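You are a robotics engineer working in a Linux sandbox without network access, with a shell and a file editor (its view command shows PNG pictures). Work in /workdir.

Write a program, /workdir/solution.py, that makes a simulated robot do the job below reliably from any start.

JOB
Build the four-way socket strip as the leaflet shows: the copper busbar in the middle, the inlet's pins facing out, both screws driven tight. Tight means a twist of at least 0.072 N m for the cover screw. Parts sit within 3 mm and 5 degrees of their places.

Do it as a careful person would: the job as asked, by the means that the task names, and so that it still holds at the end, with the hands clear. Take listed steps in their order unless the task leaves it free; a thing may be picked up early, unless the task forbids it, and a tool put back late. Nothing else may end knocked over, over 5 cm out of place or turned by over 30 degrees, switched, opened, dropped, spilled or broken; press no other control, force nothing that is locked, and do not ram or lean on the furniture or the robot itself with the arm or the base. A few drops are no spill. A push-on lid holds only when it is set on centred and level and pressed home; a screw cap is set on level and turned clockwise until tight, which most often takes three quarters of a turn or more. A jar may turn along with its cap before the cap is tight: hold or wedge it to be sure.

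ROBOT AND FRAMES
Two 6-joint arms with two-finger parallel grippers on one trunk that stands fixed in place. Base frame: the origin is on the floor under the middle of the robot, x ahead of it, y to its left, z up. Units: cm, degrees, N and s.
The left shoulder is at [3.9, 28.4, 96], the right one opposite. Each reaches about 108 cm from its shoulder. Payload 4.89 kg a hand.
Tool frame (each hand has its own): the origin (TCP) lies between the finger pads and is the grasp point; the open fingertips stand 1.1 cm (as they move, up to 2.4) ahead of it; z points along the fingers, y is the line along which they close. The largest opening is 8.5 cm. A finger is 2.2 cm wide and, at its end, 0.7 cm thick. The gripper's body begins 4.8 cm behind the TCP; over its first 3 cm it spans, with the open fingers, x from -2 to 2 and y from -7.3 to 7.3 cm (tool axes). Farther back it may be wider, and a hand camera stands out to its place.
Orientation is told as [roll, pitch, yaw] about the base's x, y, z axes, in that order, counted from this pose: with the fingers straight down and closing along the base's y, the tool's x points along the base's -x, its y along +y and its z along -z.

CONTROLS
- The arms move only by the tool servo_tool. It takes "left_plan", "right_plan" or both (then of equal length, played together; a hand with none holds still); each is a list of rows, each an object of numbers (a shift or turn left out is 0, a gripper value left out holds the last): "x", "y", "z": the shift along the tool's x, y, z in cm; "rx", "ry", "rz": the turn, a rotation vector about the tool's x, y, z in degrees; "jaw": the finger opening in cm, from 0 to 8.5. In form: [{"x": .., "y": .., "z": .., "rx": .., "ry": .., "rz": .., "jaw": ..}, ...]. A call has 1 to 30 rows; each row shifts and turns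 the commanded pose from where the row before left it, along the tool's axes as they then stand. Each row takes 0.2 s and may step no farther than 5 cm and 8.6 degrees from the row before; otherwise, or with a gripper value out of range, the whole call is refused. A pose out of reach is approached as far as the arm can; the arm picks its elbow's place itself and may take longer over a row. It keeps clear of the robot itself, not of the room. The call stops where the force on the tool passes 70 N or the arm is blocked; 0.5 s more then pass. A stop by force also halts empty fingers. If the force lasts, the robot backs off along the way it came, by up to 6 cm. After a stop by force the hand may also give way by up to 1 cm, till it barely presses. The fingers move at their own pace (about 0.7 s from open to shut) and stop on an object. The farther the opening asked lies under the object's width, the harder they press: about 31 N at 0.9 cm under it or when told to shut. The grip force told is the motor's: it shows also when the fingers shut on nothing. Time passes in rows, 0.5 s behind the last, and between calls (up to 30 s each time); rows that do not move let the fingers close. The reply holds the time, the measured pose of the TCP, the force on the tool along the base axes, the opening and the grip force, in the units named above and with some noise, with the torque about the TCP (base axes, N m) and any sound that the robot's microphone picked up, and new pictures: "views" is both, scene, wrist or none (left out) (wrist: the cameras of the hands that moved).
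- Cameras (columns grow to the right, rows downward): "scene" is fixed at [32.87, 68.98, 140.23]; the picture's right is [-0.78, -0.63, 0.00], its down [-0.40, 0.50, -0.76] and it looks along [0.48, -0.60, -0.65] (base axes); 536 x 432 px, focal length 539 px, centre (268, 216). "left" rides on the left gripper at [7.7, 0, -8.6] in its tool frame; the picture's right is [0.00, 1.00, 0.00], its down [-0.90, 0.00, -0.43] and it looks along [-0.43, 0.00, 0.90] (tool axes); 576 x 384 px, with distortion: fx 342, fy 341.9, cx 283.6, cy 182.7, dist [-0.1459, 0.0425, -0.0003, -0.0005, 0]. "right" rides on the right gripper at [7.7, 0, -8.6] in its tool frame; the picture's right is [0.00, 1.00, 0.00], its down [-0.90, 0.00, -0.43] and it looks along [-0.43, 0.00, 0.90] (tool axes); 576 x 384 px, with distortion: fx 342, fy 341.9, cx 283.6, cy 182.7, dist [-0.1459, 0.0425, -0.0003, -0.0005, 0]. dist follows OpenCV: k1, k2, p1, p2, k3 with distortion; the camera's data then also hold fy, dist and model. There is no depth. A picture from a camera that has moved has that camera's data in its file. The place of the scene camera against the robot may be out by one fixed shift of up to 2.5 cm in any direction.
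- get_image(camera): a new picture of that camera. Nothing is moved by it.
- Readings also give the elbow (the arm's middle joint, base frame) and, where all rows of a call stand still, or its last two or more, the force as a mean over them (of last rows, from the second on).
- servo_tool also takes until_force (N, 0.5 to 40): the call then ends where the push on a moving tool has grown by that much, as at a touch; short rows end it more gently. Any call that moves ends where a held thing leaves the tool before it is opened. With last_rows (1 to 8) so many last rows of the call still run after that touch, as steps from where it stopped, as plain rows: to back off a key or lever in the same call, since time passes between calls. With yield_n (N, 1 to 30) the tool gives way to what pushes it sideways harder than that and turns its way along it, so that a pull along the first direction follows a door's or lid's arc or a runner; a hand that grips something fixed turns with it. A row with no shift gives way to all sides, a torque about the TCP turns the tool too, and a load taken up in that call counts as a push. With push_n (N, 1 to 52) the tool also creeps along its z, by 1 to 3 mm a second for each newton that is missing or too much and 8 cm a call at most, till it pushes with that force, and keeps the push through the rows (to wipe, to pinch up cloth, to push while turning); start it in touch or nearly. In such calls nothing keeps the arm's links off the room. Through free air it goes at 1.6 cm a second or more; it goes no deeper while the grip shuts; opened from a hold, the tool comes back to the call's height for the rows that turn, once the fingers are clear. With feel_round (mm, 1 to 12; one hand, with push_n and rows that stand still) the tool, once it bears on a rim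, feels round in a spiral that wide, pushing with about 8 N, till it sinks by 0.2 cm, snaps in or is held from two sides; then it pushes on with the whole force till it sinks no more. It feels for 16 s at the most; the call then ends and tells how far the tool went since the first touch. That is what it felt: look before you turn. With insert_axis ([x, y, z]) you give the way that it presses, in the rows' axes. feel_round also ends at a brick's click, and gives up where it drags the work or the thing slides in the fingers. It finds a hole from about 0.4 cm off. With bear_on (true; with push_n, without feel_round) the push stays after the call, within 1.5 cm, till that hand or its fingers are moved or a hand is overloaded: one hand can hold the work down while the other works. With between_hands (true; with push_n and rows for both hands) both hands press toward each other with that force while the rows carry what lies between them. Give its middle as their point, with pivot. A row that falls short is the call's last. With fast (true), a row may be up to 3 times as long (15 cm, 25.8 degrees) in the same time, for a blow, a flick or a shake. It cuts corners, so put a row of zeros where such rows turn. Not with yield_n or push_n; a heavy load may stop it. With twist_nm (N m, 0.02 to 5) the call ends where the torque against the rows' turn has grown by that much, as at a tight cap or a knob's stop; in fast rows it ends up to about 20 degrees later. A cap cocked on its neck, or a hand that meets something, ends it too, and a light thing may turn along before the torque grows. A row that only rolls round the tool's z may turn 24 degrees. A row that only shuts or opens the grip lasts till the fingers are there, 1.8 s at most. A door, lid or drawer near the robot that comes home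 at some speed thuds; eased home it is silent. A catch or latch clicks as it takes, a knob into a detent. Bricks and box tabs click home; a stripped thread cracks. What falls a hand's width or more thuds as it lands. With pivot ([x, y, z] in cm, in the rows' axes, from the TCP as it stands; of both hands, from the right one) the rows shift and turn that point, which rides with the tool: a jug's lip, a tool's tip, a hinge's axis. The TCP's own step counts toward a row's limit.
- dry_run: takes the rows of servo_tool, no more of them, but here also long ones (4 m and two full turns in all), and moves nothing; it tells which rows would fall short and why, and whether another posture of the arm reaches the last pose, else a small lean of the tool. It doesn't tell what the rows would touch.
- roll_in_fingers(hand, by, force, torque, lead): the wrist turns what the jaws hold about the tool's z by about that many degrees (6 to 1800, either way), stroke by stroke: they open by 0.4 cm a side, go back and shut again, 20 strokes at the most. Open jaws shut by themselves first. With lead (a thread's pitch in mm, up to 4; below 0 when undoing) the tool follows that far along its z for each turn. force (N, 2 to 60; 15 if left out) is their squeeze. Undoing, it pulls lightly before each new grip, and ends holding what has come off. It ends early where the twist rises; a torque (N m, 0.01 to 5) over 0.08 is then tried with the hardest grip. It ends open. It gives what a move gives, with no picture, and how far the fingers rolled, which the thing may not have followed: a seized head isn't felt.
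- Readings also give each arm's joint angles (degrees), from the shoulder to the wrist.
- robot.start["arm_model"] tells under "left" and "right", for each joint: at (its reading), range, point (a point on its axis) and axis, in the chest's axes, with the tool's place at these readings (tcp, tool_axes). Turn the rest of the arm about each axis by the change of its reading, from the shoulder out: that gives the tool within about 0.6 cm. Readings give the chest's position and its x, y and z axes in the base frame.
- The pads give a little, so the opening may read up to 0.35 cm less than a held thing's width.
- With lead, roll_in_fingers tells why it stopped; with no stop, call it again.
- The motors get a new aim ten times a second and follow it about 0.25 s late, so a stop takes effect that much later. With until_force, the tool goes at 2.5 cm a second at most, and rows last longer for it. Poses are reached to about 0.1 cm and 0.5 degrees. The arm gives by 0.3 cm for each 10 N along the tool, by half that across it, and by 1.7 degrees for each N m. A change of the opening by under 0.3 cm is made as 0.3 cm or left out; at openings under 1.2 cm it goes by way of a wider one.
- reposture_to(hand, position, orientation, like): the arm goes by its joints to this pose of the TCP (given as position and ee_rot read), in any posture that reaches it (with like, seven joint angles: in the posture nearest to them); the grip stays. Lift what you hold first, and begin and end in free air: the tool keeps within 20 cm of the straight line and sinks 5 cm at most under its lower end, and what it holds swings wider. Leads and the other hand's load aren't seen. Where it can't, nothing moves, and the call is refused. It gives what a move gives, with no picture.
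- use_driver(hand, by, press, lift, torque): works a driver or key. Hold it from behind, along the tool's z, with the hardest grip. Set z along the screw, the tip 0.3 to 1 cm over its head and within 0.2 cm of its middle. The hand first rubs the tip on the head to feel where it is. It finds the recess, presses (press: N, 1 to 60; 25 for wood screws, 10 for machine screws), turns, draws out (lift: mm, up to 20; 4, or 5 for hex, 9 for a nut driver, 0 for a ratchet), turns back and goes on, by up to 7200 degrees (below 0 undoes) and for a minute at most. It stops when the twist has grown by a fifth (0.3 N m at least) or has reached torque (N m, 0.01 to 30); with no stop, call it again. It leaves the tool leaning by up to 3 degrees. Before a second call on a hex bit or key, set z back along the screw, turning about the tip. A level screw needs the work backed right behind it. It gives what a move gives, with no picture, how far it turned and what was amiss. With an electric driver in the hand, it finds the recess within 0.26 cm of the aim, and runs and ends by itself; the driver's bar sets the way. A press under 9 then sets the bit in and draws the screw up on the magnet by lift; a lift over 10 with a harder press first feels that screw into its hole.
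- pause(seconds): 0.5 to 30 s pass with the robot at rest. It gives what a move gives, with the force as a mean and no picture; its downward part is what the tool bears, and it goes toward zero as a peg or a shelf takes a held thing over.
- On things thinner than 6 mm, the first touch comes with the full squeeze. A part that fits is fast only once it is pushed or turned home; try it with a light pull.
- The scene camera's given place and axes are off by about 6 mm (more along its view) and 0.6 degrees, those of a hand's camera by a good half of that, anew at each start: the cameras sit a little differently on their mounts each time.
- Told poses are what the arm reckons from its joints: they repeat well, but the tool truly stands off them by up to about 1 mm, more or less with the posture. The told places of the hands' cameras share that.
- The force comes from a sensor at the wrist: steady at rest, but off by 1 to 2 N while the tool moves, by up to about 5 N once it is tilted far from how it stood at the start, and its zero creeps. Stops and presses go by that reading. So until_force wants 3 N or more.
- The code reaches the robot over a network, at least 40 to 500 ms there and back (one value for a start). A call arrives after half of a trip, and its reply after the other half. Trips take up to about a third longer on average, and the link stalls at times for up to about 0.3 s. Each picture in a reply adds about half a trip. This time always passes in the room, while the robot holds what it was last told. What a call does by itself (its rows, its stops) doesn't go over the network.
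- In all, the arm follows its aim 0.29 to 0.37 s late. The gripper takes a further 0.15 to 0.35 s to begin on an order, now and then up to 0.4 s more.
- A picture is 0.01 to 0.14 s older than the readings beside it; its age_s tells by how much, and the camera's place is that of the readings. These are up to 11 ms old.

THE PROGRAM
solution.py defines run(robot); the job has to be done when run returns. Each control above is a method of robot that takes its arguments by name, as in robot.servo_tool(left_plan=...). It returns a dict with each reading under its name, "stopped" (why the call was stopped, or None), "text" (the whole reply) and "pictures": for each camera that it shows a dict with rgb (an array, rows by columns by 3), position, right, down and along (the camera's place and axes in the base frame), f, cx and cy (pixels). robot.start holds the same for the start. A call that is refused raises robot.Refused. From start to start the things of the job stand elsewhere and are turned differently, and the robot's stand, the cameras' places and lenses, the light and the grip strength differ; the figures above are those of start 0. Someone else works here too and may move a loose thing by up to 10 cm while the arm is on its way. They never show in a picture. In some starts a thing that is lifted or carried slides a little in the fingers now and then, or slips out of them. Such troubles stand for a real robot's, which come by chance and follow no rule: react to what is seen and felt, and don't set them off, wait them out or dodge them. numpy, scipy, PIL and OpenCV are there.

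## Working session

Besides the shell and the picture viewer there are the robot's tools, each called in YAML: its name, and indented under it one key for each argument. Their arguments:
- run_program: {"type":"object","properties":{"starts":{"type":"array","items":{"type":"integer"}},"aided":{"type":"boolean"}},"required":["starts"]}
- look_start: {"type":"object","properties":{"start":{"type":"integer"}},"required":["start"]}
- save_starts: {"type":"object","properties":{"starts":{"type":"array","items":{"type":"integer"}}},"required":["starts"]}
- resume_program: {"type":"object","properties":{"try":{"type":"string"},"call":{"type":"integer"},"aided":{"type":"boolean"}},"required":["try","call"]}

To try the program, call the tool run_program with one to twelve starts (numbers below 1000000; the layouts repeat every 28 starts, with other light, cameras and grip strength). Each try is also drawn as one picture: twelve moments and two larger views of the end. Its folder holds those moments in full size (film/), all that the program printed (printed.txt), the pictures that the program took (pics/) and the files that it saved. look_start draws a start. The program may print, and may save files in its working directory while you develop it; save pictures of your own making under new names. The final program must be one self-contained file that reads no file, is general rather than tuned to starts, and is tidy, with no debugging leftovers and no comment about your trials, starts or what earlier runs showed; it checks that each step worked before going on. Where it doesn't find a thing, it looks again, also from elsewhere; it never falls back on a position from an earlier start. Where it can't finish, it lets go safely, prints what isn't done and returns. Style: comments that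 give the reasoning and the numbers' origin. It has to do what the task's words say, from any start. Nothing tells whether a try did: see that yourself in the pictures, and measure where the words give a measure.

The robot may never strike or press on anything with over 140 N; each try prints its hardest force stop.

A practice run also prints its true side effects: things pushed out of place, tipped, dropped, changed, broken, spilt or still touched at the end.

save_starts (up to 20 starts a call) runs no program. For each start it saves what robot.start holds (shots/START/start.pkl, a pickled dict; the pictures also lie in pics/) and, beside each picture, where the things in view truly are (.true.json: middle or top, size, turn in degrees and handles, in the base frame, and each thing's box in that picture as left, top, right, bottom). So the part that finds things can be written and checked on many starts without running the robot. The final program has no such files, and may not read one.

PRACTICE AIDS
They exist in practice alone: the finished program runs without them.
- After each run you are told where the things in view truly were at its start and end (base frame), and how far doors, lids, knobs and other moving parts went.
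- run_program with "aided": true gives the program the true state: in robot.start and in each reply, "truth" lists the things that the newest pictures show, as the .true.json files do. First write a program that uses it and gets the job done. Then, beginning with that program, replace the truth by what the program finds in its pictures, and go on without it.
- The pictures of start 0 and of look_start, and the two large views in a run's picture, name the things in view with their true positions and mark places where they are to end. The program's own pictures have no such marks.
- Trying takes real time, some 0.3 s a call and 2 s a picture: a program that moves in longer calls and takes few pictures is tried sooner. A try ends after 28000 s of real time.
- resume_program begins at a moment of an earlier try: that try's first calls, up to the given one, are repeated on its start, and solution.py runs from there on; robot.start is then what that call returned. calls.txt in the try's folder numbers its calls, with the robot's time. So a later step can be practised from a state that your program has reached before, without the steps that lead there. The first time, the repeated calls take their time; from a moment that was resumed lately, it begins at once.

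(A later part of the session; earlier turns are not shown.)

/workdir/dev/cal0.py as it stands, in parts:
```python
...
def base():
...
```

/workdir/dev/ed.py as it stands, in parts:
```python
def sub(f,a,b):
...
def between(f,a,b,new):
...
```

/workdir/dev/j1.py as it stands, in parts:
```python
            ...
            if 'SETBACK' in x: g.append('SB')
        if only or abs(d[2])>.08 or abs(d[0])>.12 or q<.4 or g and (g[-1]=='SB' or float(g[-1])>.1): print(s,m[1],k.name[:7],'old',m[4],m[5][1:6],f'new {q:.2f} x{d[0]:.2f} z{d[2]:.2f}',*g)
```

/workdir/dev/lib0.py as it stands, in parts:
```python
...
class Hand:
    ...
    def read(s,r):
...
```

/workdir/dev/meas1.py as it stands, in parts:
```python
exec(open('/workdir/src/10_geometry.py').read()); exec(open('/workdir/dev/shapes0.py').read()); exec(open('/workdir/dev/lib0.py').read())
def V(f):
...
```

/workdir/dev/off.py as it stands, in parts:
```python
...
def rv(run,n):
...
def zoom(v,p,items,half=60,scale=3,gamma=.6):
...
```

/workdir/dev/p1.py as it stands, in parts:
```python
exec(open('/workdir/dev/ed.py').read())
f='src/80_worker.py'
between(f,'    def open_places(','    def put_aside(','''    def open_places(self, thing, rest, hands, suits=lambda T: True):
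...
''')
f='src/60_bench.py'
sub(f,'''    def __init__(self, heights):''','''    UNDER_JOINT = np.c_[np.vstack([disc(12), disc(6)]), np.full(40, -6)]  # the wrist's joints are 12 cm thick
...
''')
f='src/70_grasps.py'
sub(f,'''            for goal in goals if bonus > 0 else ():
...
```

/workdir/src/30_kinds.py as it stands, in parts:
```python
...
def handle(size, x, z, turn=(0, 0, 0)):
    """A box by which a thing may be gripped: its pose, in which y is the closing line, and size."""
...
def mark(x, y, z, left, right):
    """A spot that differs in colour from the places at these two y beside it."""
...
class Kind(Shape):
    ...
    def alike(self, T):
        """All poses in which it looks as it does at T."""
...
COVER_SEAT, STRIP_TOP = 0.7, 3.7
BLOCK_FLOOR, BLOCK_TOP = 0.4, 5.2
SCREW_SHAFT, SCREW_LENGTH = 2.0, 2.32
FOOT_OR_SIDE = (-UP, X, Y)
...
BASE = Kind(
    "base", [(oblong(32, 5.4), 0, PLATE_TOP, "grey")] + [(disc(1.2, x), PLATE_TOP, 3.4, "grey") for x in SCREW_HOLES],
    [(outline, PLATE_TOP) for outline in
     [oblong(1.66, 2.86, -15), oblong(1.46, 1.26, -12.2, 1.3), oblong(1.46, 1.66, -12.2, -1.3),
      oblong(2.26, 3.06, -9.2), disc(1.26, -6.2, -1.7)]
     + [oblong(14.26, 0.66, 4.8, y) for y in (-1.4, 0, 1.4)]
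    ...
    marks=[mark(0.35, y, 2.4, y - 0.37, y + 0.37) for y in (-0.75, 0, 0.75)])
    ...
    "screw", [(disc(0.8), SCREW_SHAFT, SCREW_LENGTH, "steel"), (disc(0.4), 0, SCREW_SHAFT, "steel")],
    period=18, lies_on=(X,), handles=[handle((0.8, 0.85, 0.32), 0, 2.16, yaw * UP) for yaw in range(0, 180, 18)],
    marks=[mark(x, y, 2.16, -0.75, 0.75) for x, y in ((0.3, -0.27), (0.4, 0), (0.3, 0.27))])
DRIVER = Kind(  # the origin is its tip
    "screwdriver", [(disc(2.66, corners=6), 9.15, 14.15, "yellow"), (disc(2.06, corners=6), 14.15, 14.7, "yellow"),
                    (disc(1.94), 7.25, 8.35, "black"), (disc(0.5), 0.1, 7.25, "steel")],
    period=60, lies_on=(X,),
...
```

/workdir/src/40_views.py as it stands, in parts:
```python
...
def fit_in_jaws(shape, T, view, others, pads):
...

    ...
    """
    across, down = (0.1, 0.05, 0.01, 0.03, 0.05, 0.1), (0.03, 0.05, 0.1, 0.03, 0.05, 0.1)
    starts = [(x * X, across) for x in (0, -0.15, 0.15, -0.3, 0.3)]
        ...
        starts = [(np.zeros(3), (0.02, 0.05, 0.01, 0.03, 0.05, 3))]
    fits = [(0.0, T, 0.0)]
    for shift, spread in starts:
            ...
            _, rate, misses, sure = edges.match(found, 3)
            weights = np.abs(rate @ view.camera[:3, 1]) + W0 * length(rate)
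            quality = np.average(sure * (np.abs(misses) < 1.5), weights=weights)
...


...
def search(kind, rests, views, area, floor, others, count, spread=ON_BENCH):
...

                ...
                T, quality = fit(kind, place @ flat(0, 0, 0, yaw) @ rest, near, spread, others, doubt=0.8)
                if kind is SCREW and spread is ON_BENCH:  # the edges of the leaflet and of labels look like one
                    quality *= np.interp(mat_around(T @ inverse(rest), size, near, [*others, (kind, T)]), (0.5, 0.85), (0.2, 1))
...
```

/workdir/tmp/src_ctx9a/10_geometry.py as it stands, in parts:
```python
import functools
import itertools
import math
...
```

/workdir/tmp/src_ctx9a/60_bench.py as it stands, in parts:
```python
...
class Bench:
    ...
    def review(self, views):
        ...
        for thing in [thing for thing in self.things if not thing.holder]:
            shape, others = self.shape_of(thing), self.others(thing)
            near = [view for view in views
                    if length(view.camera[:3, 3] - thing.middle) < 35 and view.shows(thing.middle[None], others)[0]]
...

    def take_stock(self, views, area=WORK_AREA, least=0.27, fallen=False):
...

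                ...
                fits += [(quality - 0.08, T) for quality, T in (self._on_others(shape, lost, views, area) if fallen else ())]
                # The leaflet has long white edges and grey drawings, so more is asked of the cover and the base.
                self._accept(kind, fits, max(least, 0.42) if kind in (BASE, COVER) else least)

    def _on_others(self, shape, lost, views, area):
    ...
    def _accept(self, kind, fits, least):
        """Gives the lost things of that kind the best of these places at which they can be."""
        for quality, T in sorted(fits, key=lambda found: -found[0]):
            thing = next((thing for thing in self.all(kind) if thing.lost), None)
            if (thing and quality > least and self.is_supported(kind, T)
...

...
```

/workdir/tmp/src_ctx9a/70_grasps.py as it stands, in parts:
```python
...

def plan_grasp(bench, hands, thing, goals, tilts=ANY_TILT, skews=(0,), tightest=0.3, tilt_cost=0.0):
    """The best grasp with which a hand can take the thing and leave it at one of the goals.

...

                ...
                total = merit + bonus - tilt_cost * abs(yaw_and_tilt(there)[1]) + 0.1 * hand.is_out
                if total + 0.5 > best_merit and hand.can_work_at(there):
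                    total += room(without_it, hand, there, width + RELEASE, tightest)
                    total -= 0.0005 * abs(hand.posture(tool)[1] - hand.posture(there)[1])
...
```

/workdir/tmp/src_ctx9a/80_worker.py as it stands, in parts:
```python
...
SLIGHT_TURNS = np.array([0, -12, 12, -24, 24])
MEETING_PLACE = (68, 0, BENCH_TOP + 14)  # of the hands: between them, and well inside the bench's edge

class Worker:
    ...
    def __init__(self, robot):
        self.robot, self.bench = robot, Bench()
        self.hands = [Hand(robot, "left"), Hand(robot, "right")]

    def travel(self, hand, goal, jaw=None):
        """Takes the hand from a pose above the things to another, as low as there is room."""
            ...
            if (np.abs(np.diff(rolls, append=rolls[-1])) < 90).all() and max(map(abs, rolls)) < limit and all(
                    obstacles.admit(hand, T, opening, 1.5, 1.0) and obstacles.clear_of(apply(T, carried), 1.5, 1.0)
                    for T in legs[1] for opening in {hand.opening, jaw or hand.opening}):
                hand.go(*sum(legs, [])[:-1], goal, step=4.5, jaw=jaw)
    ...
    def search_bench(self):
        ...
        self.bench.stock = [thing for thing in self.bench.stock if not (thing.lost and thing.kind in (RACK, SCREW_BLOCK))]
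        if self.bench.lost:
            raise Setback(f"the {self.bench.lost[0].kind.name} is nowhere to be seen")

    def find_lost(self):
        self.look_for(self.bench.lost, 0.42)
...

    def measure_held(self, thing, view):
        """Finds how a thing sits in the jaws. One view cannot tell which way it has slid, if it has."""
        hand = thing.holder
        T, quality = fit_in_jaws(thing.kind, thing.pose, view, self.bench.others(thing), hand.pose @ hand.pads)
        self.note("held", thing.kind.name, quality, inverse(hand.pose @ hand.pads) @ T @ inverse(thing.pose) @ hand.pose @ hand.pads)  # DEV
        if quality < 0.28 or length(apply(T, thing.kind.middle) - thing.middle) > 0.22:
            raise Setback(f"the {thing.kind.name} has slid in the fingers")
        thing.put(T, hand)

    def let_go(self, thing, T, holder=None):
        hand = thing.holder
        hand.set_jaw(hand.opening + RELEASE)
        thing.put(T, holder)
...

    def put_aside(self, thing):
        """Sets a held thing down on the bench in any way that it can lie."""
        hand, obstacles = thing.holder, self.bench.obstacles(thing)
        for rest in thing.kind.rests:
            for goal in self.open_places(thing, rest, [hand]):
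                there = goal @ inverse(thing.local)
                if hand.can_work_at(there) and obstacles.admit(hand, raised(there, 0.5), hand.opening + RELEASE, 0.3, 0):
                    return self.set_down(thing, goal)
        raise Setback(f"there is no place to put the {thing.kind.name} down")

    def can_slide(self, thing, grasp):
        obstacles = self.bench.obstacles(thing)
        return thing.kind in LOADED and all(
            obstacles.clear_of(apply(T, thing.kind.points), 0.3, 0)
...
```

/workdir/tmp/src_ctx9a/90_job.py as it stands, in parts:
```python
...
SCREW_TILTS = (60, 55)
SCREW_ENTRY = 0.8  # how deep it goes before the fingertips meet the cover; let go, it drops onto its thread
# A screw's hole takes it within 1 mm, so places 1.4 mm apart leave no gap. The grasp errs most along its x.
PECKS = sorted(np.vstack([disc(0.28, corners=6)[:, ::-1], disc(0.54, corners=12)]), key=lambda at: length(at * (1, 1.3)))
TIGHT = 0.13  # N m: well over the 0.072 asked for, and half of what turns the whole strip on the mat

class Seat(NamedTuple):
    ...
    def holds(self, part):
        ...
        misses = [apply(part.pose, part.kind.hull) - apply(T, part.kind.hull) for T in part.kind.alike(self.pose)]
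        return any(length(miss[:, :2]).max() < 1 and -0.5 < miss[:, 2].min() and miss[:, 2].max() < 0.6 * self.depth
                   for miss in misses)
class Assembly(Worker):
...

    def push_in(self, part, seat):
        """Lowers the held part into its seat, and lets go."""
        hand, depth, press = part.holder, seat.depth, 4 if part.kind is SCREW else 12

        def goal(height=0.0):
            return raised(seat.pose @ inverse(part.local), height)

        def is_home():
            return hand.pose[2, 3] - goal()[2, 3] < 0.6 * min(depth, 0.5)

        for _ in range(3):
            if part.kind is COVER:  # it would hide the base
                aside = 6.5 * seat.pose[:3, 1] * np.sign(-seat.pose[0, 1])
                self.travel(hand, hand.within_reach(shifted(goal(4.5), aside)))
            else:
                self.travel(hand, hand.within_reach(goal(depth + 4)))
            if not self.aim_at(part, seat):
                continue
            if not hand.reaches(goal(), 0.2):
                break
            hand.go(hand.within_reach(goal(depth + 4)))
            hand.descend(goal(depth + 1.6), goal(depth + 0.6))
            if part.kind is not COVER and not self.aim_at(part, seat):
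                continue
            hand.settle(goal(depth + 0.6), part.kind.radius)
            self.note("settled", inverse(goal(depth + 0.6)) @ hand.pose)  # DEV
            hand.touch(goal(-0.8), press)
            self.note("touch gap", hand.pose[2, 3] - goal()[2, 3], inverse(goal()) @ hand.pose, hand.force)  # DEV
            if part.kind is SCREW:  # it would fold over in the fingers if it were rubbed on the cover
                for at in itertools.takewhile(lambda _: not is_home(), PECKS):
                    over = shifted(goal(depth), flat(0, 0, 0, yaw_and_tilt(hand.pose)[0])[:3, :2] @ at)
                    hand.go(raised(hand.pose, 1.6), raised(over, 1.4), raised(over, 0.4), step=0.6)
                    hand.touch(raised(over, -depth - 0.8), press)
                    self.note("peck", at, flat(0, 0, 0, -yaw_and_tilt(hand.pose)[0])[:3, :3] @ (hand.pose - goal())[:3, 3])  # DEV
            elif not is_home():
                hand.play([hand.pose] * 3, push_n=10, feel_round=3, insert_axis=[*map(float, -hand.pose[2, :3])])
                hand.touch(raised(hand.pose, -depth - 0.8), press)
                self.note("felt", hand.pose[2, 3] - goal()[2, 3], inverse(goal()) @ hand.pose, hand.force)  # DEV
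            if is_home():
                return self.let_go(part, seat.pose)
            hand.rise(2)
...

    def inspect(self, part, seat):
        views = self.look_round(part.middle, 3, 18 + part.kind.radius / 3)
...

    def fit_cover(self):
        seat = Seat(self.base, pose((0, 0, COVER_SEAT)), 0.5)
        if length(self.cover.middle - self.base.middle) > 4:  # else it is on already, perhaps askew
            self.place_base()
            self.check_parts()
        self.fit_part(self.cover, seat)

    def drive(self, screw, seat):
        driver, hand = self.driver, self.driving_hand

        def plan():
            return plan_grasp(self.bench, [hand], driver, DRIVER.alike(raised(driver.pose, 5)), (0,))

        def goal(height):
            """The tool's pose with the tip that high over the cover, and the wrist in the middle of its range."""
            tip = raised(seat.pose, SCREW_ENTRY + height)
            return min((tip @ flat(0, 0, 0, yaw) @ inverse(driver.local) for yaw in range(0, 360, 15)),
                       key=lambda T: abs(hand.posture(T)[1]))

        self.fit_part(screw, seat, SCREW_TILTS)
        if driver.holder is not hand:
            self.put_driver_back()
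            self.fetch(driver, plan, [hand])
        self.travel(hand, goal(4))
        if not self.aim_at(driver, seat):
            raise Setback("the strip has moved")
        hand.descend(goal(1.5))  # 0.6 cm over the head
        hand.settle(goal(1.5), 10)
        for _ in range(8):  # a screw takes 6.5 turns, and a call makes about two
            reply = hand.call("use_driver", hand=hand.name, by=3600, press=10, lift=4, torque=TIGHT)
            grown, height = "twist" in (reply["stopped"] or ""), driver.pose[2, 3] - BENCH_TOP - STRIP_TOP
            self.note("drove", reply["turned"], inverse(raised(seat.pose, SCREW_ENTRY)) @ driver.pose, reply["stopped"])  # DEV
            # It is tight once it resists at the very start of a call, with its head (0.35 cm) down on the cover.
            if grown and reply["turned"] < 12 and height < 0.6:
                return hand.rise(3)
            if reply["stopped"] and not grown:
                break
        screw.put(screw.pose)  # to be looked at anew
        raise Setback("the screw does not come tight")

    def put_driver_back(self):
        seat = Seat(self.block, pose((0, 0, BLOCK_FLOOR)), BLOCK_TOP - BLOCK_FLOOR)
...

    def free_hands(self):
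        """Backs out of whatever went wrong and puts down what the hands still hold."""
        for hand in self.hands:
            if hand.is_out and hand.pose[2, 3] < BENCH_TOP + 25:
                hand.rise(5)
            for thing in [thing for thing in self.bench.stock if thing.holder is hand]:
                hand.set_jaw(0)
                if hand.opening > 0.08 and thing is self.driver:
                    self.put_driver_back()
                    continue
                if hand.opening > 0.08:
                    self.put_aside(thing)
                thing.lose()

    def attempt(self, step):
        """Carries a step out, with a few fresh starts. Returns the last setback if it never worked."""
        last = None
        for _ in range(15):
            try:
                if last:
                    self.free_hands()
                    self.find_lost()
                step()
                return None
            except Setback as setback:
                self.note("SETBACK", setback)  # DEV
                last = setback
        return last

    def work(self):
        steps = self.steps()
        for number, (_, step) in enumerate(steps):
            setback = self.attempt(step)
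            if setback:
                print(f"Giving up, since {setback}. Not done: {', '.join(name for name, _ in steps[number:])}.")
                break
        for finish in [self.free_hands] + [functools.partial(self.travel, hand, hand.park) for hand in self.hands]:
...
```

View /workdir/tmp/a.png

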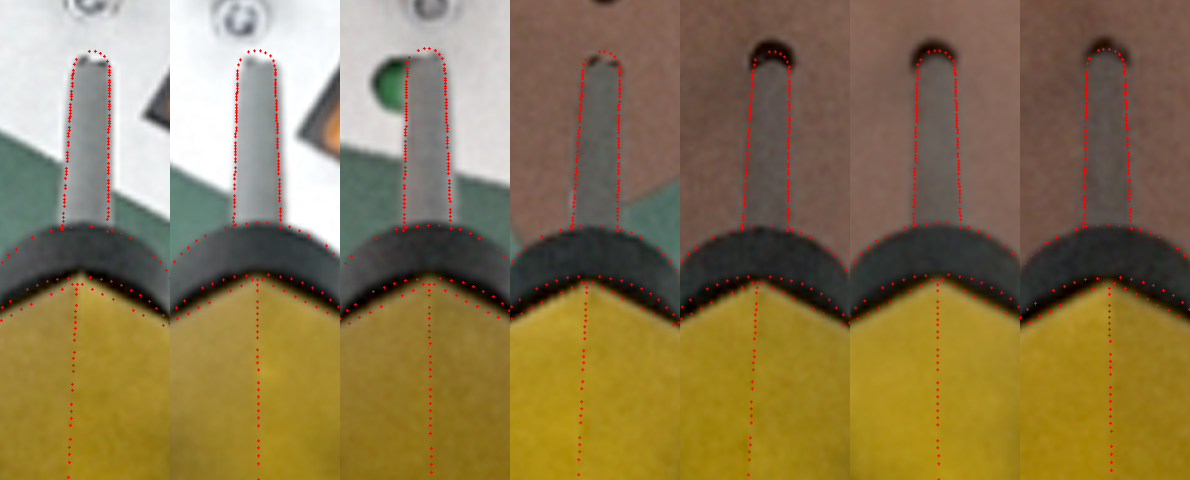

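```bash
cd /workdir && export OMP_NUM_THREADS=1 OPENBLAS_NUM_THREADS=1 && python3 - <<'E'
import sys; sys.path.insert(0,'dev')
from ed import *
sub('src/30_kinds.py','(disc(0.5), 0.1, 7.25, "steel")','(disc(0.54), 0.4, 7.25, "steel")')
between('src/40_views.py','    across, down = (0.1,','    fits = [(0.0, T, 0.0)]','''    across, down = (0.1, 0.05, 0.01, 0.03, 0.05, 0.1), (0.01, 0.05, 0.1, 0.03, 0.05, 0.1)
    starts = [(x * X, across) for x in (0, -0.15, 0.15, -0.3, 0.3)]
    starts += [(z * UP, down) for z in np.arange(0.2, min(2.7, np.ptp(shape.hull[:, 2]) - 0.3), 0.2)]
    if shape is SCREW:  # its head is too short to be squared well, and a slide along its length does no harm
        starts = [(0 * X, (0.02, 0.05, 0.01, 0.03, 0.05, 3))]
    if shape is DRIVER:  # it is seen end on, so that a shift across would be taken for a slide along it
        pads, starts = T, [(-z * UP, (0.005, 0.005, 0.1, 0.01, 0.01, 3)) for z in np.arange(-0.4, 2.7, 0.2)]
''')
E
sed -i 's/^        if only or abs/        if only and (m[3]!="screwdriver" or s in (34,37,50) or int(m[1]) in (143,144,145,150,152,156,197,198,472,473,476,484,485,492,530)) or not only and m[3]!="screwdriver" and (abs/; s/float(g\[-1\])>.1): print/float(g[-1])>.1)): print/' dev/j1.py; python3 dev/j1.py 0.3 screwdriver & python3 dev/j1.py 0.3 > tmp/o.txt; wait; cat tmp/o.txt
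```

```text
31 143 screwdr old 0.59 -0.02 new 0.70 x0.00 z-0.05
31 144 screwdr old 0.51 0.08  new 0.69 x0.00 z0.07
31 145 screwdr old 0.57 0.21  new 0.70 x0.00 z0.46
31 150 screwdr old 0.64 -0.02 new 0.65 x0.01 z0.45 4.74
31 152 screwdr old 0.60 0.01  new 0.47 x0.01 z0.79 0.58 0.59
31 156 screwdr old 0.44 -0.01 new 0.49 x0.01 z0.35 5.13 5.11
31 197 screwdr old 0.44 -0.07 new 0.54 x-0.08 z-0.02
31 198 screwdr old 0.43 -0.03 new 0.55 x-0.08 z-0.02 4.79 4.73
34 146 screwdr old 0.54 0.08  new 0.70 x0.00 z0.01
34 147 screwdr old 0.56 -0.01 new 0.60 x0.00 z-0.03
34 148 screwdr old 0.52 0.00  new 0.58 x0.00 z-0.07
34 149 screwdr old 0.56 0.00  new 0.56 x0.00 z-0.07 -0.09
37 153 screwdr old 0.57 0.03  new 0.71 x0.00 z-0.01
37 154 screwdr old 0.49 -0.02 new 0.66 x0.00 z-0.07
37 155 screwdr old 0.50 -0.00 new 0.66 x0.00 z-0.13
37 156 screwdr old 0.48 -0.00 new 0.65 x0.00 z-0.13 4.14
48 472 screwdr old 0.54 0.12  new 0.65 x0.00 z0.10 SB
48 473 screwdr old 0.73 0.17  new 0.68 x0.00 z0.44
48 476 screwdr old 0.70 0.00  new 0.61 x0.00 z0.38 4.48
48 484 screwdr old 0.53 0.00  new 0.57 x0.00 z-0.11
48 485 screwdr old 0.69 0.18  new 0.48 x0.00 z0.25
48 492 screwdr old 0.43 0.00  new 0.47 x0.01 z0.61 4.53
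48 530 screwdr old 0.47 -0.05 new 0.54 x-0.13 z-0.03
50 142 screwdr old 0.53 0.06  new 0.66 x0.00 z-0.01
50 143 screwdr old 0.52 -0.00 new 0.57 x0.00 z-0.05
50 144 screwdr old 0.52 -0.00 new 0.55 x0.00 z-0.12
50 145 screwdr old 0.53 -0.00 new 0.57 x0.00 z-0.13 4.13
31 41 insert old 0.51 0.00  new 0.53 x0.05 z0.01 0.68
31 47 insert old 0.54 -0.00 new 0.57 x0.05 z0.01 0.68
31 59 insert old 0.48 -0.04 new 0.51 x-0.02 z0.07 0.72
34 76 shutter old 0.88 0.02  new 0.96 x-0.00 z0.10
34 101 pilot l old 0.70 0.01  new 0.73 x0.00 z-0.03 0.19
34 113 rocker old 0.59 0.00  new 0.68 x-0.11 z0.18 0.01
37 33 brass b old 0.72 -0.02 new 0.87 x-0.01 z0.10
37 34 brass b old 0.98 0.02  new 0.94 x-0.00 z0.09 -0.01
37 69 insert old 0.57 0.07  new 0.65 x-0.00 z0.09
37 70 insert old 0.44 -0.02 new 0.53 x-0.04 z0.09 0.71
37 94 shutter old 1.00 -0.00 new 1.00 x-0.02 z0.01 0.27
37 112 pilot l old 0.62 0.01  new 0.67 x-0.03 z0.00 0.16
37 117 inlet old 0.90 0.05  new 0.90 x-0.01 z0.09
37 118 inlet old 0.91 0.00  new 0.88 x-0.01 z0.10 0.02
37 123 rocker old 0.46 0.05  new 0.48 x-0.00 z0.08
37 124 rocker old 0.50 -0.05 new 0.53 x-0.07 z0.09 0.00
37 135 cover old 0.79 -0.01 new 0.79 x-0.00 z0.09 0.01
45 55 insert old 0.33 0.15  new 0.56 x0.01 z0.30 1.01
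45 70 shutter old 0.58 0.10  new 0.85 x-0.01 z0.22
45 71 shutter old 0.88 0.01  new 0.97 x-0.01 z0.24 0.19 0.22
45 72 shutter old 0.52 0.05  new 0.88 x-0.02 z0.24
45 73 shutter old 0.64 0.00  new 0.96 x-0.02 z0.24 0.18
45 124 inlet old 0.84 0.01  new 0.93 x-0.00 z0.12
45 125 inlet old 0.64 0.09  new 0.67 x0.01 z0.12 0.09
48 44 brass b old 0.87 -0.01 new 0.87 x0.04 z0.00 0.10 SB
48 106 shutter old 0.85 0.02  new 0.86 x0.04 z0.01 0.17
48 131 pilot l old 0.50 0.02  new 0.49 x-0.03 z-0.00 0.26
48 150 rocker old 0.62 -0.13 new 0.62 x-0.12 z-0.00
48 151 rocker old 0.51 -0.00 new 0.63 x-0.13 z0.14 -0.03
48 174 cover old 0.97 0.01  new 0.96 x0.01 z0.02 0.15
50 41 insert old 0.54 -0.01 new 0.54 x0.02 z0.02 0.65
50 53 insert old 0.42 -0.01 new 0.44 x0.02 z0.02 0.70
50 59 insert old 0.43 -0.01 new 0.44 x0.04 z0.01 0.70
50 101 pilot l old 0.63 0.00  new 0.62 x0.01 z0.00 0.20
50 107 inlet old 0.61 0.08  new 0.66 x-0.03 z0.10 0.07
53 70 shutter old 0.63 0.26  new 0.93 x-0.01 z0.34 SB
53 106 pilot l old 0.66 0.00  new 0.71 x-0.00 z0.01 0.19
53 112 inlet old 0.58 0.10  new 0.63 x-0.01 z0.11 0.72
53 129 cover old 0.31 -0.02 new 0.86 x0.01 z1.92 SB
53 143 cover old 0.94 -0.03 new 0.96 x-0.01 z0.04 0.29 SB SB
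```

```bash
cd /workdir && grep -H " head " runs/02[3-6]*/log.txt | sed 's/runs\///; s/\/log.txt:[0-9]*s//' | cut -c1-70; grep -H " inspect " runs/02[3-6]*/log.txt | sed 's/runs\///; s/\/log.txt:[0-9]*s//' | python3 -c "
import sys,re,collections,numpy as np
D=collections.defaultdict(list)
for l in sys.stdin:
    m=re.search(r'inspect ([a-z ]+) ([\d.]+) \[(.*)\] (\w+)',l); v=np.array(m[3].replace('|','').split(),float); q=float(m[2])
    lat=np.hypot(*v[:2]); tilt=np.hypot(v[3],v[4])
    if m[4]=='False' or q<.4 or lat>.3 or tilt>6: print(l.strip()[:105])
    else: D[m[1]].append([q,lat,v[2],tilt])
for k,a in D.items(): a=np.array(a); print(k,len(a),a.min(0).round(2),np.median(a,0).round(2),a.max(0).round(2))
"
```

```text
025_start9 c535 p156 head [0.12, -0.12, 0.4] 0.91
025_start9 c546 p157 head [0.06, -0.0, -0.08] 0.93
025_start9 c548 p158 head [-0.0, 0.06, -0.2] 0.96
026_start31 c535 p134 head [-0.0, -0.06, 0.4] 0.88
026_start31 c576 p141 head [-0.0, 0.06, 0.4] 0.80
026_start31 c852 p194 head [-0.06, 0.06, -0.08] 0.86
026_start34 c531 p136 head [-0.0, -0.0, 0.4] 0.85
026_start34 c570 p143 head [0.12, -0.06, 0.4] 0.83
026_start37 c550 p145 head [-0.0, -0.0, 0.4] 0.84
026_start37 c584 p151 head [-0.06, 0.12, 0.34] 0.74
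026_start48 c729 p184 head [-0.0, -0.12, 0.28] 0.76
026_start48 c792 p196 head [-0.18, 0.12, 0.4] 0.77
026_start48 c1305 p420 head [-0.54, -0.0, 0.4] 0.80
026_start48 c1461 p469 head [-0.06, 0.06, 0.4] 0.74
026_start48 c1529 p482 head [-0.0, -0.0, 0.34] 0.80
026_start48 c1800 p527 head [-0.0, -0.0, -0.08] 0.88
026_start50 c511 p134 head [0.06, -0.0, 0.4] 0.78
026_start50 c538 p140 head [0.12, -0.06, 0.46] 0.78
023_start4 c108 p33 inspect screw 0.26 [0.42 -0.43 0.04 | -8.1 -13.1 -3.8] True 0.25 0.26
023_start4 c173 p47 inspect screw 0.41 [-0.13 0.40 0.04 | 14.1 -1.3 6.1] True 0.38 0.41
023_start4 c229 p59 inspect screwdriver 0.32 [0.08 0.08 -0.10 | 0.4 0.6 -0.5] True 0.31 0.32
023_start9 c367 p116 inspect screw 0.37 [0.11 0.07 0.13 | 5.3 -1.7 1.9] True 0.37 0.37
023_start9 c498 p148 inspect screw 0.34 [-0.07 0.13 -0.01 | 5.2 1.9 -2.9] True 0.34 0.21
023_start9 c554 p160 inspect screwdriver 0.37 [0.41 0.17 0.31 | -0.0 -1.7 -0.8] True 0.37 0.37
026_start31 c815 p177 inspect screwdriver 0.19 [1.94 0.44 -0.46 | -0.1 -7.6 22.2] False 0.15 0.19
026_start45 c427 p110 inspect surge block 0.54 [-0.13 -0.52 0.06 | -13.6 3.7 0.3] True 0.49 0.54
026_start48 c133 p47 inspect brass busbar 0.56 [0.01 0.01 0.02 | 1.2 3.4 -0.1] False 0.56 0.55
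026_start48 c1523 p479 inspect screwdriver 0.38 [0.03 -0.02 -0.08 | 0.7 -0.6 -0.8] True 0.37 0.38
026_start48 c1787 p521 inspect screwdriver 0.07 [2.05 -1.21 -0.62 | -2.9 -9.3 11.1] False 0.03 0.07
026_start53 c518 p141 inspect rocker 0.27 [-0.15 0.77 -0.02 | 10.3 3.4 -1.1] True 0.19 0.27
026_start53 c543 p146 inspect cover 0.94 [0.06 0.01 0.12 | -8.9 0.4 0.1] False 0.34 0.94
cover 8 [ 0.87  0.   -0.08  0.  ] [ 0.96  0.   -0.06  0.1 ] [0.98 0.   0.05 0.51]
brass busbar 14 [ 0.65  0.01 -0.11  0.32] [ 0.78  0.06 -0.07  1.  ] [ 0.81  0.1  -0.02  2.8 ]
copper busbar 7 [ 0.7   0.01 -0.12  0.2 ] [ 0.79  0.04 -0.07  1.  ] [ 0.81  0.09 -0.03  1.9 ]
insert 64 [ 0.51  0.   -0.13  0.1 ] [ 0.67  0.04 -0.08  0.72] [ 0.77  0.11 -0.01  2.24]
shutter 64 [ 0.76  0.   -0.14  0.1 ] [ 0.88  0.05 -0.06  0.93] [0.94 0.1  0.07 3.71]
surge block 15 [ 0.47  0.02 -0.15  0.22] [ 0.6   0.06 -0.06  1.84] [ 0.73  0.14 -0.02  2.61]
cutout 16 [ 0.64  0.01 -0.19  0.14] [ 0.68  0.06 -0.09  0.68] [ 0.78  0.09 -0.04  1.34]
pilot lens 16 [ 0.45  0.01 -0.11  0.22] [ 0.54  0.03 -0.06  0.77] [0.61 0.1  0.05 1.88]
inlet 16 [ 0.72  0.01 -0.19  0.2 ] [ 0.8   0.04 -0.04  0.71] [0.87 0.11 0.   1.63]
rocker 15 [ 0.49  0.01 -0.12  0.5 ] [ 0.54  0.06 -0.01  1.14] [0.7  0.17 0.05 2.89]
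screwdriver 3 [ 0.41  0.01 -0.21  0.32] [ 0.44  0.04 -0.04  0.54] [ 0.44  0.04 -0.03  1.13]
```

```bash
cd /workdir && awk '/c1477 /{f=1} f' runs/026_start48/log.txt | head -9 | cut -c1-170; awk '/c792 /{f=1} f' runs/026_start48/log.txt | grep -E "SETBACK|looked|gripped" | head -64 | awk '{ $1=""; print }' | cut -c1-110 | sed -n '1,12p;52,64p'
```

```text
3766s c1477 p471 gripped screwdriver 2.24 2.22 [-0.10 -0.02 0.07 | 0.1 -0.2 -0.1]
3773s c1480 p472 held screwdriver 0.54 [0.12 -0.00 -0.00 | 0.0 0.0 0.0]
3773s c1480 p472 confirm base 0.92 [-0.08 0.02 0.00 | 0.0 0.0 0.2] 0.92 0.92
3835s c1486 p472    >> turned: 0.0
3835s c1486 p472    >> stopped: the bit has found no recess
3835s c1486 p472 drove 0.00 [-0.09 -0.07 1.30 | 1.0 -0.4 143.8] the bit has found no recess
3835s c1486 p472 SETBACK the screw does not come tight
3844s c1490 p473 held screwdriver 0.73 [0.17 -0.00 0.00 | 0.0 -0.0 0.0]
3844s c1490 p473 confirm screwdriver's block 0.84 [0.02 -0.00 -0.00 | 0.0 0.0 -0.5] 0.84 0.84
 c792 p196 SETBACK the screw does not sit as it should
 c799 p199 looked for screw 0.42 True ['screw']
 c822 p210 looked for screw 0.30 ('0.47', '[72.19 -9.52 74.20 | 69.4 62.2 -76.6]') []
 c822 p210 SETBACK no hand can take the screw where it lies
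 c829 p213 looked for screw 0.42 True ['screw']
 c853 p224 looked for screw 0.30 ('0.41', '[72.18 -9.79 74.20 | -65.0 65.2 71.7]') []
 c853 p224 SETBACK no hand can take the screw where it lies
 c860 p227 looked for screw 0.42 True ['screw']
 c884 p238 looked for screw 0.30 ('0.34', '[71.76 -9.99 74.97 | -65.4 69.9 67.1]') []
 c884 p238 SETBACK no hand can take the screw where it lies
 c891 p241 looked for screw 0.42 True ['screw']
 c915 p252 looked for screw 0.30 ('0.35', '[72.34 -7.05 74.20 | 68.9 62.6 -76.0]') []
 c1535 p483 gripped screwdriver 2.24 2.22 [0.03 0.05 -0.03 | -0.1 0.3 -0.0]
 c1547 p484 SETBACK the screw does not come tight
 c1585 p490 SETBACK the screwdriver does not go into its seat
 c1626 p496 SETBACK the screwdriver does not go into its seat
 c1666 p502 SETBACK the screwdriver does not go into its seat
 c1708 p508 SETBACK the screwdriver does not go into its seat
 c1748 p514 SETBACK the screwdriver does not go into its seat
 c1787 p521 SETBACK the screwdriver does not sit as it should
 c1794 p524 looked for screwdriver 0.42 ('0.47', '[80.66 -38.56 80.46 | 6.7 90.0 -7.5]') []
 c1806 p528 gripped screwdriver 2.58 2.56 [0.00 -0.02 0.01 | 0.0 0.1 0.0]
 c1818 p529 gripped screwdriver 2.58 2.56 [0.03 -0.00 -0.06 | -0.2 -0.0 0.2]
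 c1831 p532 SETBACK the screwdriver has slid in the fingers
 c1835 p533 SETBACK the screwdriver has slid in the fingers
```

```bash
cd /workdir && export OMP_NUM_THREADS=1 OPENBLAS_NUM_THREADS=1 && python3 - <<'E'
import sys; sys.path.insert(0,'dev')
from ed import *
sub('src/40_views.py','W0 * length(rate)','0.3 * length(rate)')
sub('src/30_kinds.py','SCREW_SHAFT, SCREW_LENGTH = 2.0, 2.32','SCREW_SHAFT, SCREW_HEAD, SCREW_LENGTH = 2.0, 2.16, 2.32  # from its tip: under, in and on its head')
sub('src/30_kinds.py','handle((0.8, 0.85, 0.32), 0, 2.16, yaw * UP)','handle((0.8, 0.85, 0.32), 0, SCREW_HEAD, yaw * UP)')
sub('src/30_kinds.py','mark(x, y, 2.16, -0.75, 0.75)','mark(x, y, SCREW_HEAD, -0.75, 0.75)')

# --- the bench
sub('src/60_bench.py','''            shape, others = self.shape_of(thing), self.others(thing)
            near =''','''            shape = self.shape_of(thing)
            others = self.others(thing) + [(lost.kind, lost.pose) for lost in self.lost]  # those may be lying on it
            near =''')
sub('src/60_bench.py','''        for quality, T in sorted(fits, key=lambda found: -found[0]):
            thing =''','''        # Where the jaws have shut on nothing before, it is likely a look-alike.
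        misses = np.array([tool[:2, 3] for thing in self.all(kind) for tool in thing.missed_with]).reshape(-1, 2)
        fits = [(quality - min(0.08 * np.sum(length(misses - T[:2, 3]) < 4), 0.24), T) for quality, T in fits]
        for quality, T in sorted(fits, key=lambda found: -found[0]):
            thing =''')

# --- grasps
sub('src/70_grasps.py','''def plan_grasp(''','''def righted(tool, screw):
    """A leaning tool's pose once it has swung about a screw's head to 5 degrees beyond upright."""
    return turned(tool, (5 - yaw_and_tilt(tool)[1]) * tool[:3, 1], apply(screw, SCREW_HEAD * UP))


def plan_grasp(''')
sub('src/70_grasps.py','''                if total + 0.5 > best_merit and hand.can_work_at(there):
''','''                swings = thing.kind is SCREW and goal[2, 2] > 0.9
                if total + 0.5 > best_merit and hand.can_work_at(there) and (not swings or hand.reaches(righted(there, goal))):
''')

# --- worker
sub('src/80_worker.py','''obstacles.clear_of(apply(T, carried), 1.5, 1.0)
''','''obstacles.clear_of(apply(T, carried), 1.5, HEADROOM)
''')
sub('src/80_worker.py','''MEETING_PLACE =''','''HEADROOM = 3.0  # under what is carried: it may slide down in the fingers by the length that they hold
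MEETING_PLACE =''')
between('src/80_worker.py','    def measure_held','    def let_go','''    def measure_held(self, thing, view):
        """Finds how a thing sits in the jaws. A slide down can be allowed for, but no other shift."""
        hand = thing.holder
        pads = hand.pose @ hand.pads
        T, quality = fit_in_jaws(thing.kind, thing.pose, view, self.bench.others(thing), pads)
        self.note("held", thing.kind.name, quality, inverse(pads) @ T @ inverse(thing.pose) @ pads)  # DEV
        across = (apply(T, thing.kind.middle) - thing.middle) @ pads[:3, :2]
        if quality < 0.28 or (length(across) > 0.22 and thing.kind is not DRIVER):
            raise Setback(f"the {thing.kind.name} has shifted in the fingers")
        thing.put(T, hand)

''')
between('src/80_worker.py','    def put_aside','    def can_slide','''    def put_aside(self, thing):
        """Sets a held thing down on the bench in any way that it can lie; failing that, leaning toward one."""
        hand, obstacles = thing.holder, self.bench.obstacles(thing)
        for lean, rest in itertools.product((0, 30, -30), thing.kind.rests):
            for goal in self.open_places(thing, rest, [hand]):
                goal = turned(goal, lean * (goal @ inverse(thing.local))[:3, 1], apply(goal, thing.kind.middle))
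                goal = raised(goal, BENCH_TOP - apply(goal, thing.kind.hull)[:, 2].min())
                there = goal @ inverse(thing.local)
                if hand.can_work_at(there) and obstacles.admit(hand, raised(there, 0.5), hand.opening + RELEASE, 0.3, 0):
                    return self.set_down(thing, goal)
        raise Setback(f"there is no place to put the {thing.kind.name} down")

''')
sub('src/80_worker.py','''        if self.bench.lost:
            raise Setback(f"the {self.bench.lost[0].kind.name} is nowhere to be seen")
''','''        if self.bench.lost:
            self.vain_searches += 1
            raise Setback(f"the {self.bench.lost[0].kind.name} is nowhere to be seen")
''')
sub('src/80_worker.py','''Hand(robot, "right")]
''','''Hand(robot, "right")]
        self.vain_searches = 0
''')

# --- job
sub('src/90_job.py','''SCREW_ENTRY = 0.8  # how deep it goes before the fingertips meet the cover; let go, it drops onto its thread
# A screw's hole takes it within 1 mm, so places 1.4 mm apart leave no gap. The grasp errs most along its x.
PECKS = sorted(np.vstack([disc(0.28, corners=6)[:, ::-1], disc(0.54, corners=12)]), key=lambda at: length(at * (1, 1.3)))
''','''SCREW_ENTRY = 0.8  # how deep it goes before the leaning fingertips meet the cover; its thread begins 0.75 deeper
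# Places around a hole that leave no gap if the hole takes a tip within 1 of its middle. A grasp errs most along x.
PECKS = sorted(np.vstack([disc(2.8, corners=6)[:, ::-1], disc(5.4, corners=12)]), key=lambda at: length(at * (1, 1.3)))
# For the slender things: within what distance their hole takes the tip, and how far it then sinks at least.
SLENDER = {SCREW: (0.1, 0.5), DRIVER: (0.2, 0.2)}
''')
sub('src/90_job.py','''        return any(length(miss[:, :2]).max() < 1 and -0.5''','''        play = 1 if part.kind is DRIVER else 0.5
        return any(length(miss[:, :2]).max() < play and -0.5''')
between('src/90_job.py','    def push_in','    def inspect','''    def push_in(self, part, seat):
        """Lowers the held part into its seat, and lets go."""
        hand, over = part.holder, seat.depth + 4

        def goal(height):
            return hand.within_reach(raised(seat.pose @ inverse(part.local), height))

        for _ in range(3):
            if part.kind is COVER:  # it has the parts to clear, and is held aside since it would hide the base
                over = STRIP_TOP + HEADROOM
                self.travel(hand, hand.within_reach(shifted(goal(over), 6.5 * seat.pose[:3, 1] * np.sign(-seat.pose[0, 1]))))
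            else:
                self.travel(hand, goal(over))
            if not self.aim_at(part, seat):
                continue
            if not hand.reaches(seat.pose @ inverse(part.local), 0.6):
                break
            hand.go(goal(over))
            hand.descend(goal(seat.depth + 1.6), goal(seat.depth + 0.6))
            if part.kind is not COVER and not self.aim_at(part, seat):
                continue
            hand.settle(goal(seat.depth + 0.6), part.kind.radius)
            self.note("settled", inverse(goal(seat.depth + 0.6)) @ hand.pose)  # DEV
            if self.feel_in(part, seat):
                if part.kind is SCREW:
                    self.onto_thread(part, seat)
                return self.let_go(part, seat.pose)
            hand.rise(2)
        raise Setback(f"the {part.kind.name} does not go into its seat")

    def feel_in(self, part, seat):
        """Takes the held part down from right over its seat, and tells whether it has gone home."""
        hand, depth, press = part.holder, seat.depth, 4 if part.kind is SCREW else 12
        goal = seat.pose @ inverse(part.local)

        def gap():
            return hand.pose[2, 3] - goal[2, 3]

        def is_home():  # the screwdriver drops the rest of the way
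            return gap() < (1 if part.kind is DRIVER else 0.6 * min(depth, 0.5))

        hand.touch(raised(goal, -0.8), press)
        self.note("touch gap", gap(), inverse(goal) @ hand.pose, hand.force)  # DEV
        if part.kind in SLENDER:  # it would fold over in the fingers if it were rubbed on the rim
            capture, entry = SLENDER[part.kind]
            for at in itertools.takewhile(lambda _: gap() > depth - entry, PECKS):
                beside = shifted(goal, flat(0, 0, 0, yaw_and_tilt(goal)[0])[:3, :2] @ at * capture)
                hand.go(raised(hand.pose, 1.6), raised(beside, depth + 1.4), raised(beside, depth + 0.5), step=0.6)
                hand.touch(raised(beside, -0.8), press)
                self.note("peck", at, flat(0, 0, 0, -yaw_and_tilt(hand.pose)[0])[:3, :3] @ (hand.pose - goal)[:3, 3])  # DEV
            if gap() > depth - entry:
                return False
        if not is_home():
            hand.play([hand.pose] * 3, push_n=10, feel_round=3, insert_axis=[*map(float, -hand.pose[2, :3])])
            hand.touch(raised(hand.pose, -depth - 0.8), press)
            self.note("felt", gap(), inverse(goal) @ hand.pose, hand.force)  # DEV
        return is_home()

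    def onto_thread(self, screw, seat):
        """Rights the hand, so that its fingertips clear the cover, and lowers the screw as far as it goes.

        Let go any higher, a screw can bounce out of its hole.
        """
        hand, start = screw.holder, screw.holder.pose
        head = apply(screw.pose, SCREW_HEAD * UP)
        swing = rotvec(righted(start, screw.pose) @ inverse(start))
        hand.play([turned(start, share * swing, head) for share in [*np.linspace(0, 1, 19)[1:], 1]])  # 2 degrees a row
        self.note("swung", hand.force, apply(screw.pose, SCREW_HEAD * UP) - head, head - seat.pose[:3, 3])  # DEV
        hand.touch(raised(hand.pose, -1.3), 4, 0.1)
        self.note("on thread", apply(screw.pose, SCREW_HEAD * UP) - head, hand.force)  # DEV

    def sits(self, part, seat, views):
        """Measures from these views how the part has come to sit, and tells whether that is as it should."""
        if part.kind is SCREW:  # on its thread, its head is 0.45 cm above the cover, and may lean 0.2 cm aside
            head, plain = find_head(raised(seat.pose, SCREW_ENTRY), views)
            self.note("head", head, plain)  # DEV
            return plain > 0.6 and length(head[:2]) < 0.35 and head[2] < 0.8

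        def misplaced(T):
            return apply(T, part.kind.hull) - apply(seat.pose, part.kind.hull)

        shape, others = self.bench.shape_of(part), self.bench.others(part)
        fits = [fit(shape, seat.pose, views, ANY_POSE, others, doubt) for doubt in (0, 0.7)]
        T, quality = max(fits, key=lambda found: found[1] - 0.15 * min(1, length(misplaced(found[0])).max()))
        if part.kind is COVER and quality > 0.4 and np.abs(misplaced(T)[:, 2]).max() < 0.25:
            self.base.put(flat(*T[:2, 3], BENCH_TOP, yaw_of(T)))  # it is down all round, so the hidden base went with it
        part.put(right_way_round(part.kind, T, views, others) if part.kind is INLET else T)
        self.note("inspect", part.kind.name, quality, inverse(seat.pose) @ T, seat.holds(part), *[f[1] for f in fits])  # DEV
        return quality > (0.25 if part.kind is DRIVER else 0.3) and seat.holds(part)

''')
between('src/90_job.py','    def fit_cover','    def put_driver_back','''    def fit_cover(self):
        cover, seat = self.cover, Seat(self.base, pose((0, 0, COVER_SEAT)), 0.5)
        if not seat.holds(cover):
            if apply(cover.pose, COVER.hull)[:, 2].max() > BENCH_TOP + 3.5 and cover.pose[2, 2] > 0.7:  # it is on askew
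                self.fetch(cover, lambda: plan_grasp(self.bench, self.hands, cover, [raised(cover.pose, 8)]), self.hands)
                self.put_aside(cover)
            self.place_base()
            self.check_parts()
        self.fit_part(cover, seat)

    def drive(self, screw, seat):
        driver, hand = self.driver, self.driving_hand

        def plan():
            return plan_grasp(self.bench, [hand], driver, DRIVER.alike(raised(driver.pose, 5)), (0,))

        def goal(height):
            """The tool's pose with the tip that high over the cover, and the wrist in the middle of its range."""
            tip = raised(seat.pose, SCREW_ENTRY + height)
            return min((tip @ flat(0, 0, 0, yaw) @ inverse(driver.local) for yaw in range(0, 360, 15)),
                       key=lambda T: abs(hand.posture(T)[1]))

        def tip_height():
            return driver.pose[2, 3] - BENCH_TOP - STRIP_TOP

        self.fit_part(screw, seat, SCREW_TILTS)
        if driver.holder is not hand:
            self.put_driver_back()
            self.fetch(driver, plan, [hand])
        for _ in range(3):  # aiming anew also finds out whether the screwdriver has slid in the fingers
            self.travel(hand, goal(4))
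            if not self.aim_at(driver, seat):
                continue
            hand.descend(goal(2))
            hand.touch(goal(0), 4, 0.1)
            self.note("head touched", tip_height())  # DEV
            start = goal(tip_height() + 0.7)
            hand.go(raised(start, 1), start, step=0.5)
            hand.settle(start, 10)
            # Tight, its head is down on the cover, with the tip level with that; loose, it is 0.5 cm higher.
            tight = self.turn_till_tight(hand) and tip_height() < 0.3
            hand.rise(3)
            if tight:
                return
        screw.put(screw.pose)  # to be looked at anew
        raise Setback("the screw does not come tight")

    def turn_till_tight(self, hand):
        """Tells whether the screw has come to resist with the full twist from the very start of a call."""
        for _ in range(8):  # a screw takes 6.5 turns, and a call makes about two
            reply = hand.call("use_driver", hand=hand.name, by=3600, press=10, lift=4, torque=TIGHT)
            self.note("drove", reply["turned"], self.driver.pose[2, 3] - BENCH_TOP - STRIP_TOP, hand.opening)  # DEV
            if hand.opening < 1:
                raise Setback("the screwdriver has slipped out of the fingers")
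            grown = "twist" in (reply["stopped"] or "")
            if reply["stopped"] and (not grown or reply["turned"] < 12):
                return grown
        return False

''')
between('src/90_job.py','    def free_hands','    def work','''    def free_hands(self):
        """Backs out of whatever went wrong and puts down what the hands still hold."""
        for hand in self.hands:
            if hand.is_out and hand.pose[2, 3] < BENCH_TOP + 25:
                hand.rise(5)
            for thing in [thing for thing in self.bench.stock if thing.holder is hand]:
                hand.set_jaw(0)
                if hand.opening > 0.08 and thing is self.driver:
                    with contextlib.suppress(Setback):
                        self.put_driver_back()
                    if thing.holder is not hand:
                        continue
                    hand.rise(5)
                    hand.set_jaw(0)
                if hand.opening > 0.08:
                    self.put_aside(thing)
                thing.lose()

    def attempt(self, step):
        """Carries a step out, with a few fresh starts. Returns the last setback if it never worked."""
        last, self.vain_searches = None, 0
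        for _ in range(15):
            try:
                if last:
                    self.free_hands()
                    self.find_lost()
                step()
                return None
            except (Setback, ValueError) as setback:  # the latter comes of pictures that show no edge to fit
                self.note("SETBACK", setback if isinstance(setback, Setback) else __import__("traceback").format_exc())  # DEV
                last = setback
                if self.vain_searches > 2:
                    break
        return last

''')
sub('src/10_geometry.py','import functools\n','import contextlib\nimport functools\n')
E
cat > dev/f29.py <<'E'
exec(open('/workdir/dev/off.py').read())
sets=[(f'r{s}',[rv(f'026_start{s}',n) for n in range(1,9)]) for s in (28,31,45,48)]+[(f's{s}',survey(s,False)) for s in map(int,sys.argv[1:])]
for name,vs in sets:
    b=Bench(); b.map_room(vs); out=[]
    for K in (BASE,COVER):
        fits=sorted(search(K,K.rests[:1],vs,WORK_AREA,b.floor,[],6),key=lambda f:-f[0]); res=[]
        for q,T in fits:
            near=sorted((v for v in vs if v.shows(apply(T,[K.middle]))[0]),key=lambda v:length(v.camera[:3,3]-T[:3,3]))[:3]
            res.append((q,np.mean([fit(K,T,[v],ON_BENCH,[],0.5)[1] for v in near] or [0]),T))
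        best=max(res,key=lambda r:r[1]); far=[r for r in res if length((r[2]-best[2])[:3,3])>3]; flip=[r for r in res if length((r[2]-best[2])[:3,3])<3 and r[2][:3,0]@best[2][:3,0]<0]
        out.append(f'{K.name} {best[0]:.2f}/{best[1]:.2f} flip {max([r[0] for r in flip]+[0]):.2f}/{max([r[1] for r in flip]+[0]):.2f} false {max([r[0] for r in far]+[0]):.2f}/{max([r[1] for r in far]+[0]):.2f}')
    print(name,*out)
E
python3 dev/f29.py 0 2 4 6 8 10 12 14 16 18 20
```

```text
r28 base 0.34/0.81 flip 0.25/0.54 false 0.24/0.31 cover 0.51/0.91 flip 0.43/0.76 false 0.40/0.48
r31 base 0.87/0.92 flip 0.55/0.58 false 0.27/0.32 cover 0.67/0.88 flip 0.58/0.73 false 0.28/0.53
r45 base 0.52/0.81 flip 0.30/0.50 false 0.20/0.21 cover 0.61/0.85 flip 0.52/0.72 false 0.25/0.35
r48 base 0.64/0.90 flip 0.44/0.58 false 0.27/0.33 cover 0.61/0.97 flip 0.51/0.80 false 0.24/0.34
s0 base 0.70/0.87 flip 0.44/0.54 false 0.18/0.29 cover 0.66/0.94 flip 0.56/0.79 false 0.38/0.45
s2 base 0.54/0.84 flip 0.39/0.56 false 0.22/0.28 cover 0.76/0.90 flip 0.63/0.76 false 0.20/0.37
s4 base 0.62/0.88 flip 0.41/0.59 false 0.26/0.29 cover 0.70/0.92 flip 0.60/0.77 false 0.32/0.36
s6 base 0.68/0.82 flip 0.44/0.52 false 0.21/0.25 cover 0.80/0.93 flip 0.67/0.79 false 0.27/0.29
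s8 base 0.52/0.67 flip 0.38/0.46 false 0.17/0.19 cover 0.47/0.90 flip 0.41/0.77 false 0.23/0.38
s10 base 0.60/0.80 flip 0.46/0.51 false 0.23/0.27 cover 0.62/0.92 flip 0.50/0.76 false 0.28/0.38
s12 base 0.50/0.87 flip 0.32/0.51 false 0.23/0.26 cover 0.57/0.85 flip 0.48/0.71 false 0.32/0.49
s14 base 0.55/0.69 flip 0.36/0.46 false 0.18/0.24 cover 0.24/0.84 flip 0.24/0.72 false 0.30/0.47
s16 base 0.42/0.81 flip 0.31/0.53 false 0.20/0.20 cover 0.39/0.87 flip 0.34/0.76 false 0.28/0.38
s18 base 0.38/0.57 flip 0.27/0.36 false 0.21/0.26 cover 0.46/0.74 flip 0.41/0.66 false 0.29/0.43
s20 base 0.58/0.85 flip 0.42/0.55 false 0.27/0.31 cover 0.64/0.91 flip 0.53/0.76 false 0.24/0.35
```

```bash
cd /workdir && export OMP_NUM_THREADS=1 OPENBLAS_NUM_THREADS=1 && python3 - <<'E'
import sys; sys.path.insert(0,'dev')
from ed import *
sub('src/40_views.py','''                if kind is SCREW and spread is ON_BENCH:''','''                if kind.name in (BASE.name, COVER.name) and quality:  # they are sought before the cameras agree
                    quality = np.mean([fit(kind, T, [view], ON_BENCH, others, 0.5)[1] for view in near])
                if kind is SCREW and spread is ON_BENCH:''')
sub('src/60_bench.py','''                # The leaflet has long white edges and grey drawings, so more is asked of the cover and the base.
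                self._accept(kind, fits, max(least, 0.42) if kind in (BASE, COVER) else least)''','''                # The leaflet has long white edges and grey drawings, so more is asked of the cover and the base.
                white = PAINT_NUMBER["white"] in shape.paints
                self._accept(kind, fits, 0.6 if white else 0.45 if kind is BASE else least)''')
E
cat > dev/k1.py <<'E'
exec(open('/workdir/dev/off.py').read())
ims=[]
for n in (418,419,420,421):
    v=rv('026_start48',n); B=[T for k,T in v.things if k is BASE][0]
    ims.append(zoom(v,apply(B,(14.3,0,3.7)),[],70,2,.9))
cv2.imwrite('tmp/a.png',np.hstack(ims))
E
python3 dev/k1.py;  awk '/c1305 /{f=1} f' runs/026_start48/log.txt | grep -E "SETBACK|looked|gripped|head" | head -9 | awk '{ $1=""; print }' | cut -c1-120
```

```text
 c1305 p420 head [-0.54, -0.0, 0.4] 0.80
 c1305 p420 SETBACK the screw does not sit as it should
 c1312 p423 looked for screw 0.42 True ['screw']
 c1354 p442 looked for screw 0.30 True ['screw']
 c1378 p453 looked for screw 0.30 ('0.43', '[77.40 7.14 77.51 | 112.9 4.1 -139.7]') []
 c1385 p454 gripped screw 0.42 0.85 [0.01 0.00 0.01 | 0.4 0.0 -0.0]
 c1386 p454 SETBACK the screw is not in the jaws as it should be
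 c1400 p457 looked for screw 0.42 ('0.61', '[76.35 13.30 74.20 | 17.9 83.0 -19.8]') []
 c1406 p458 gripped screw 0.87 0.85 [-0.05 0.02 0.01 | -0.0 0.0 0.4]
```

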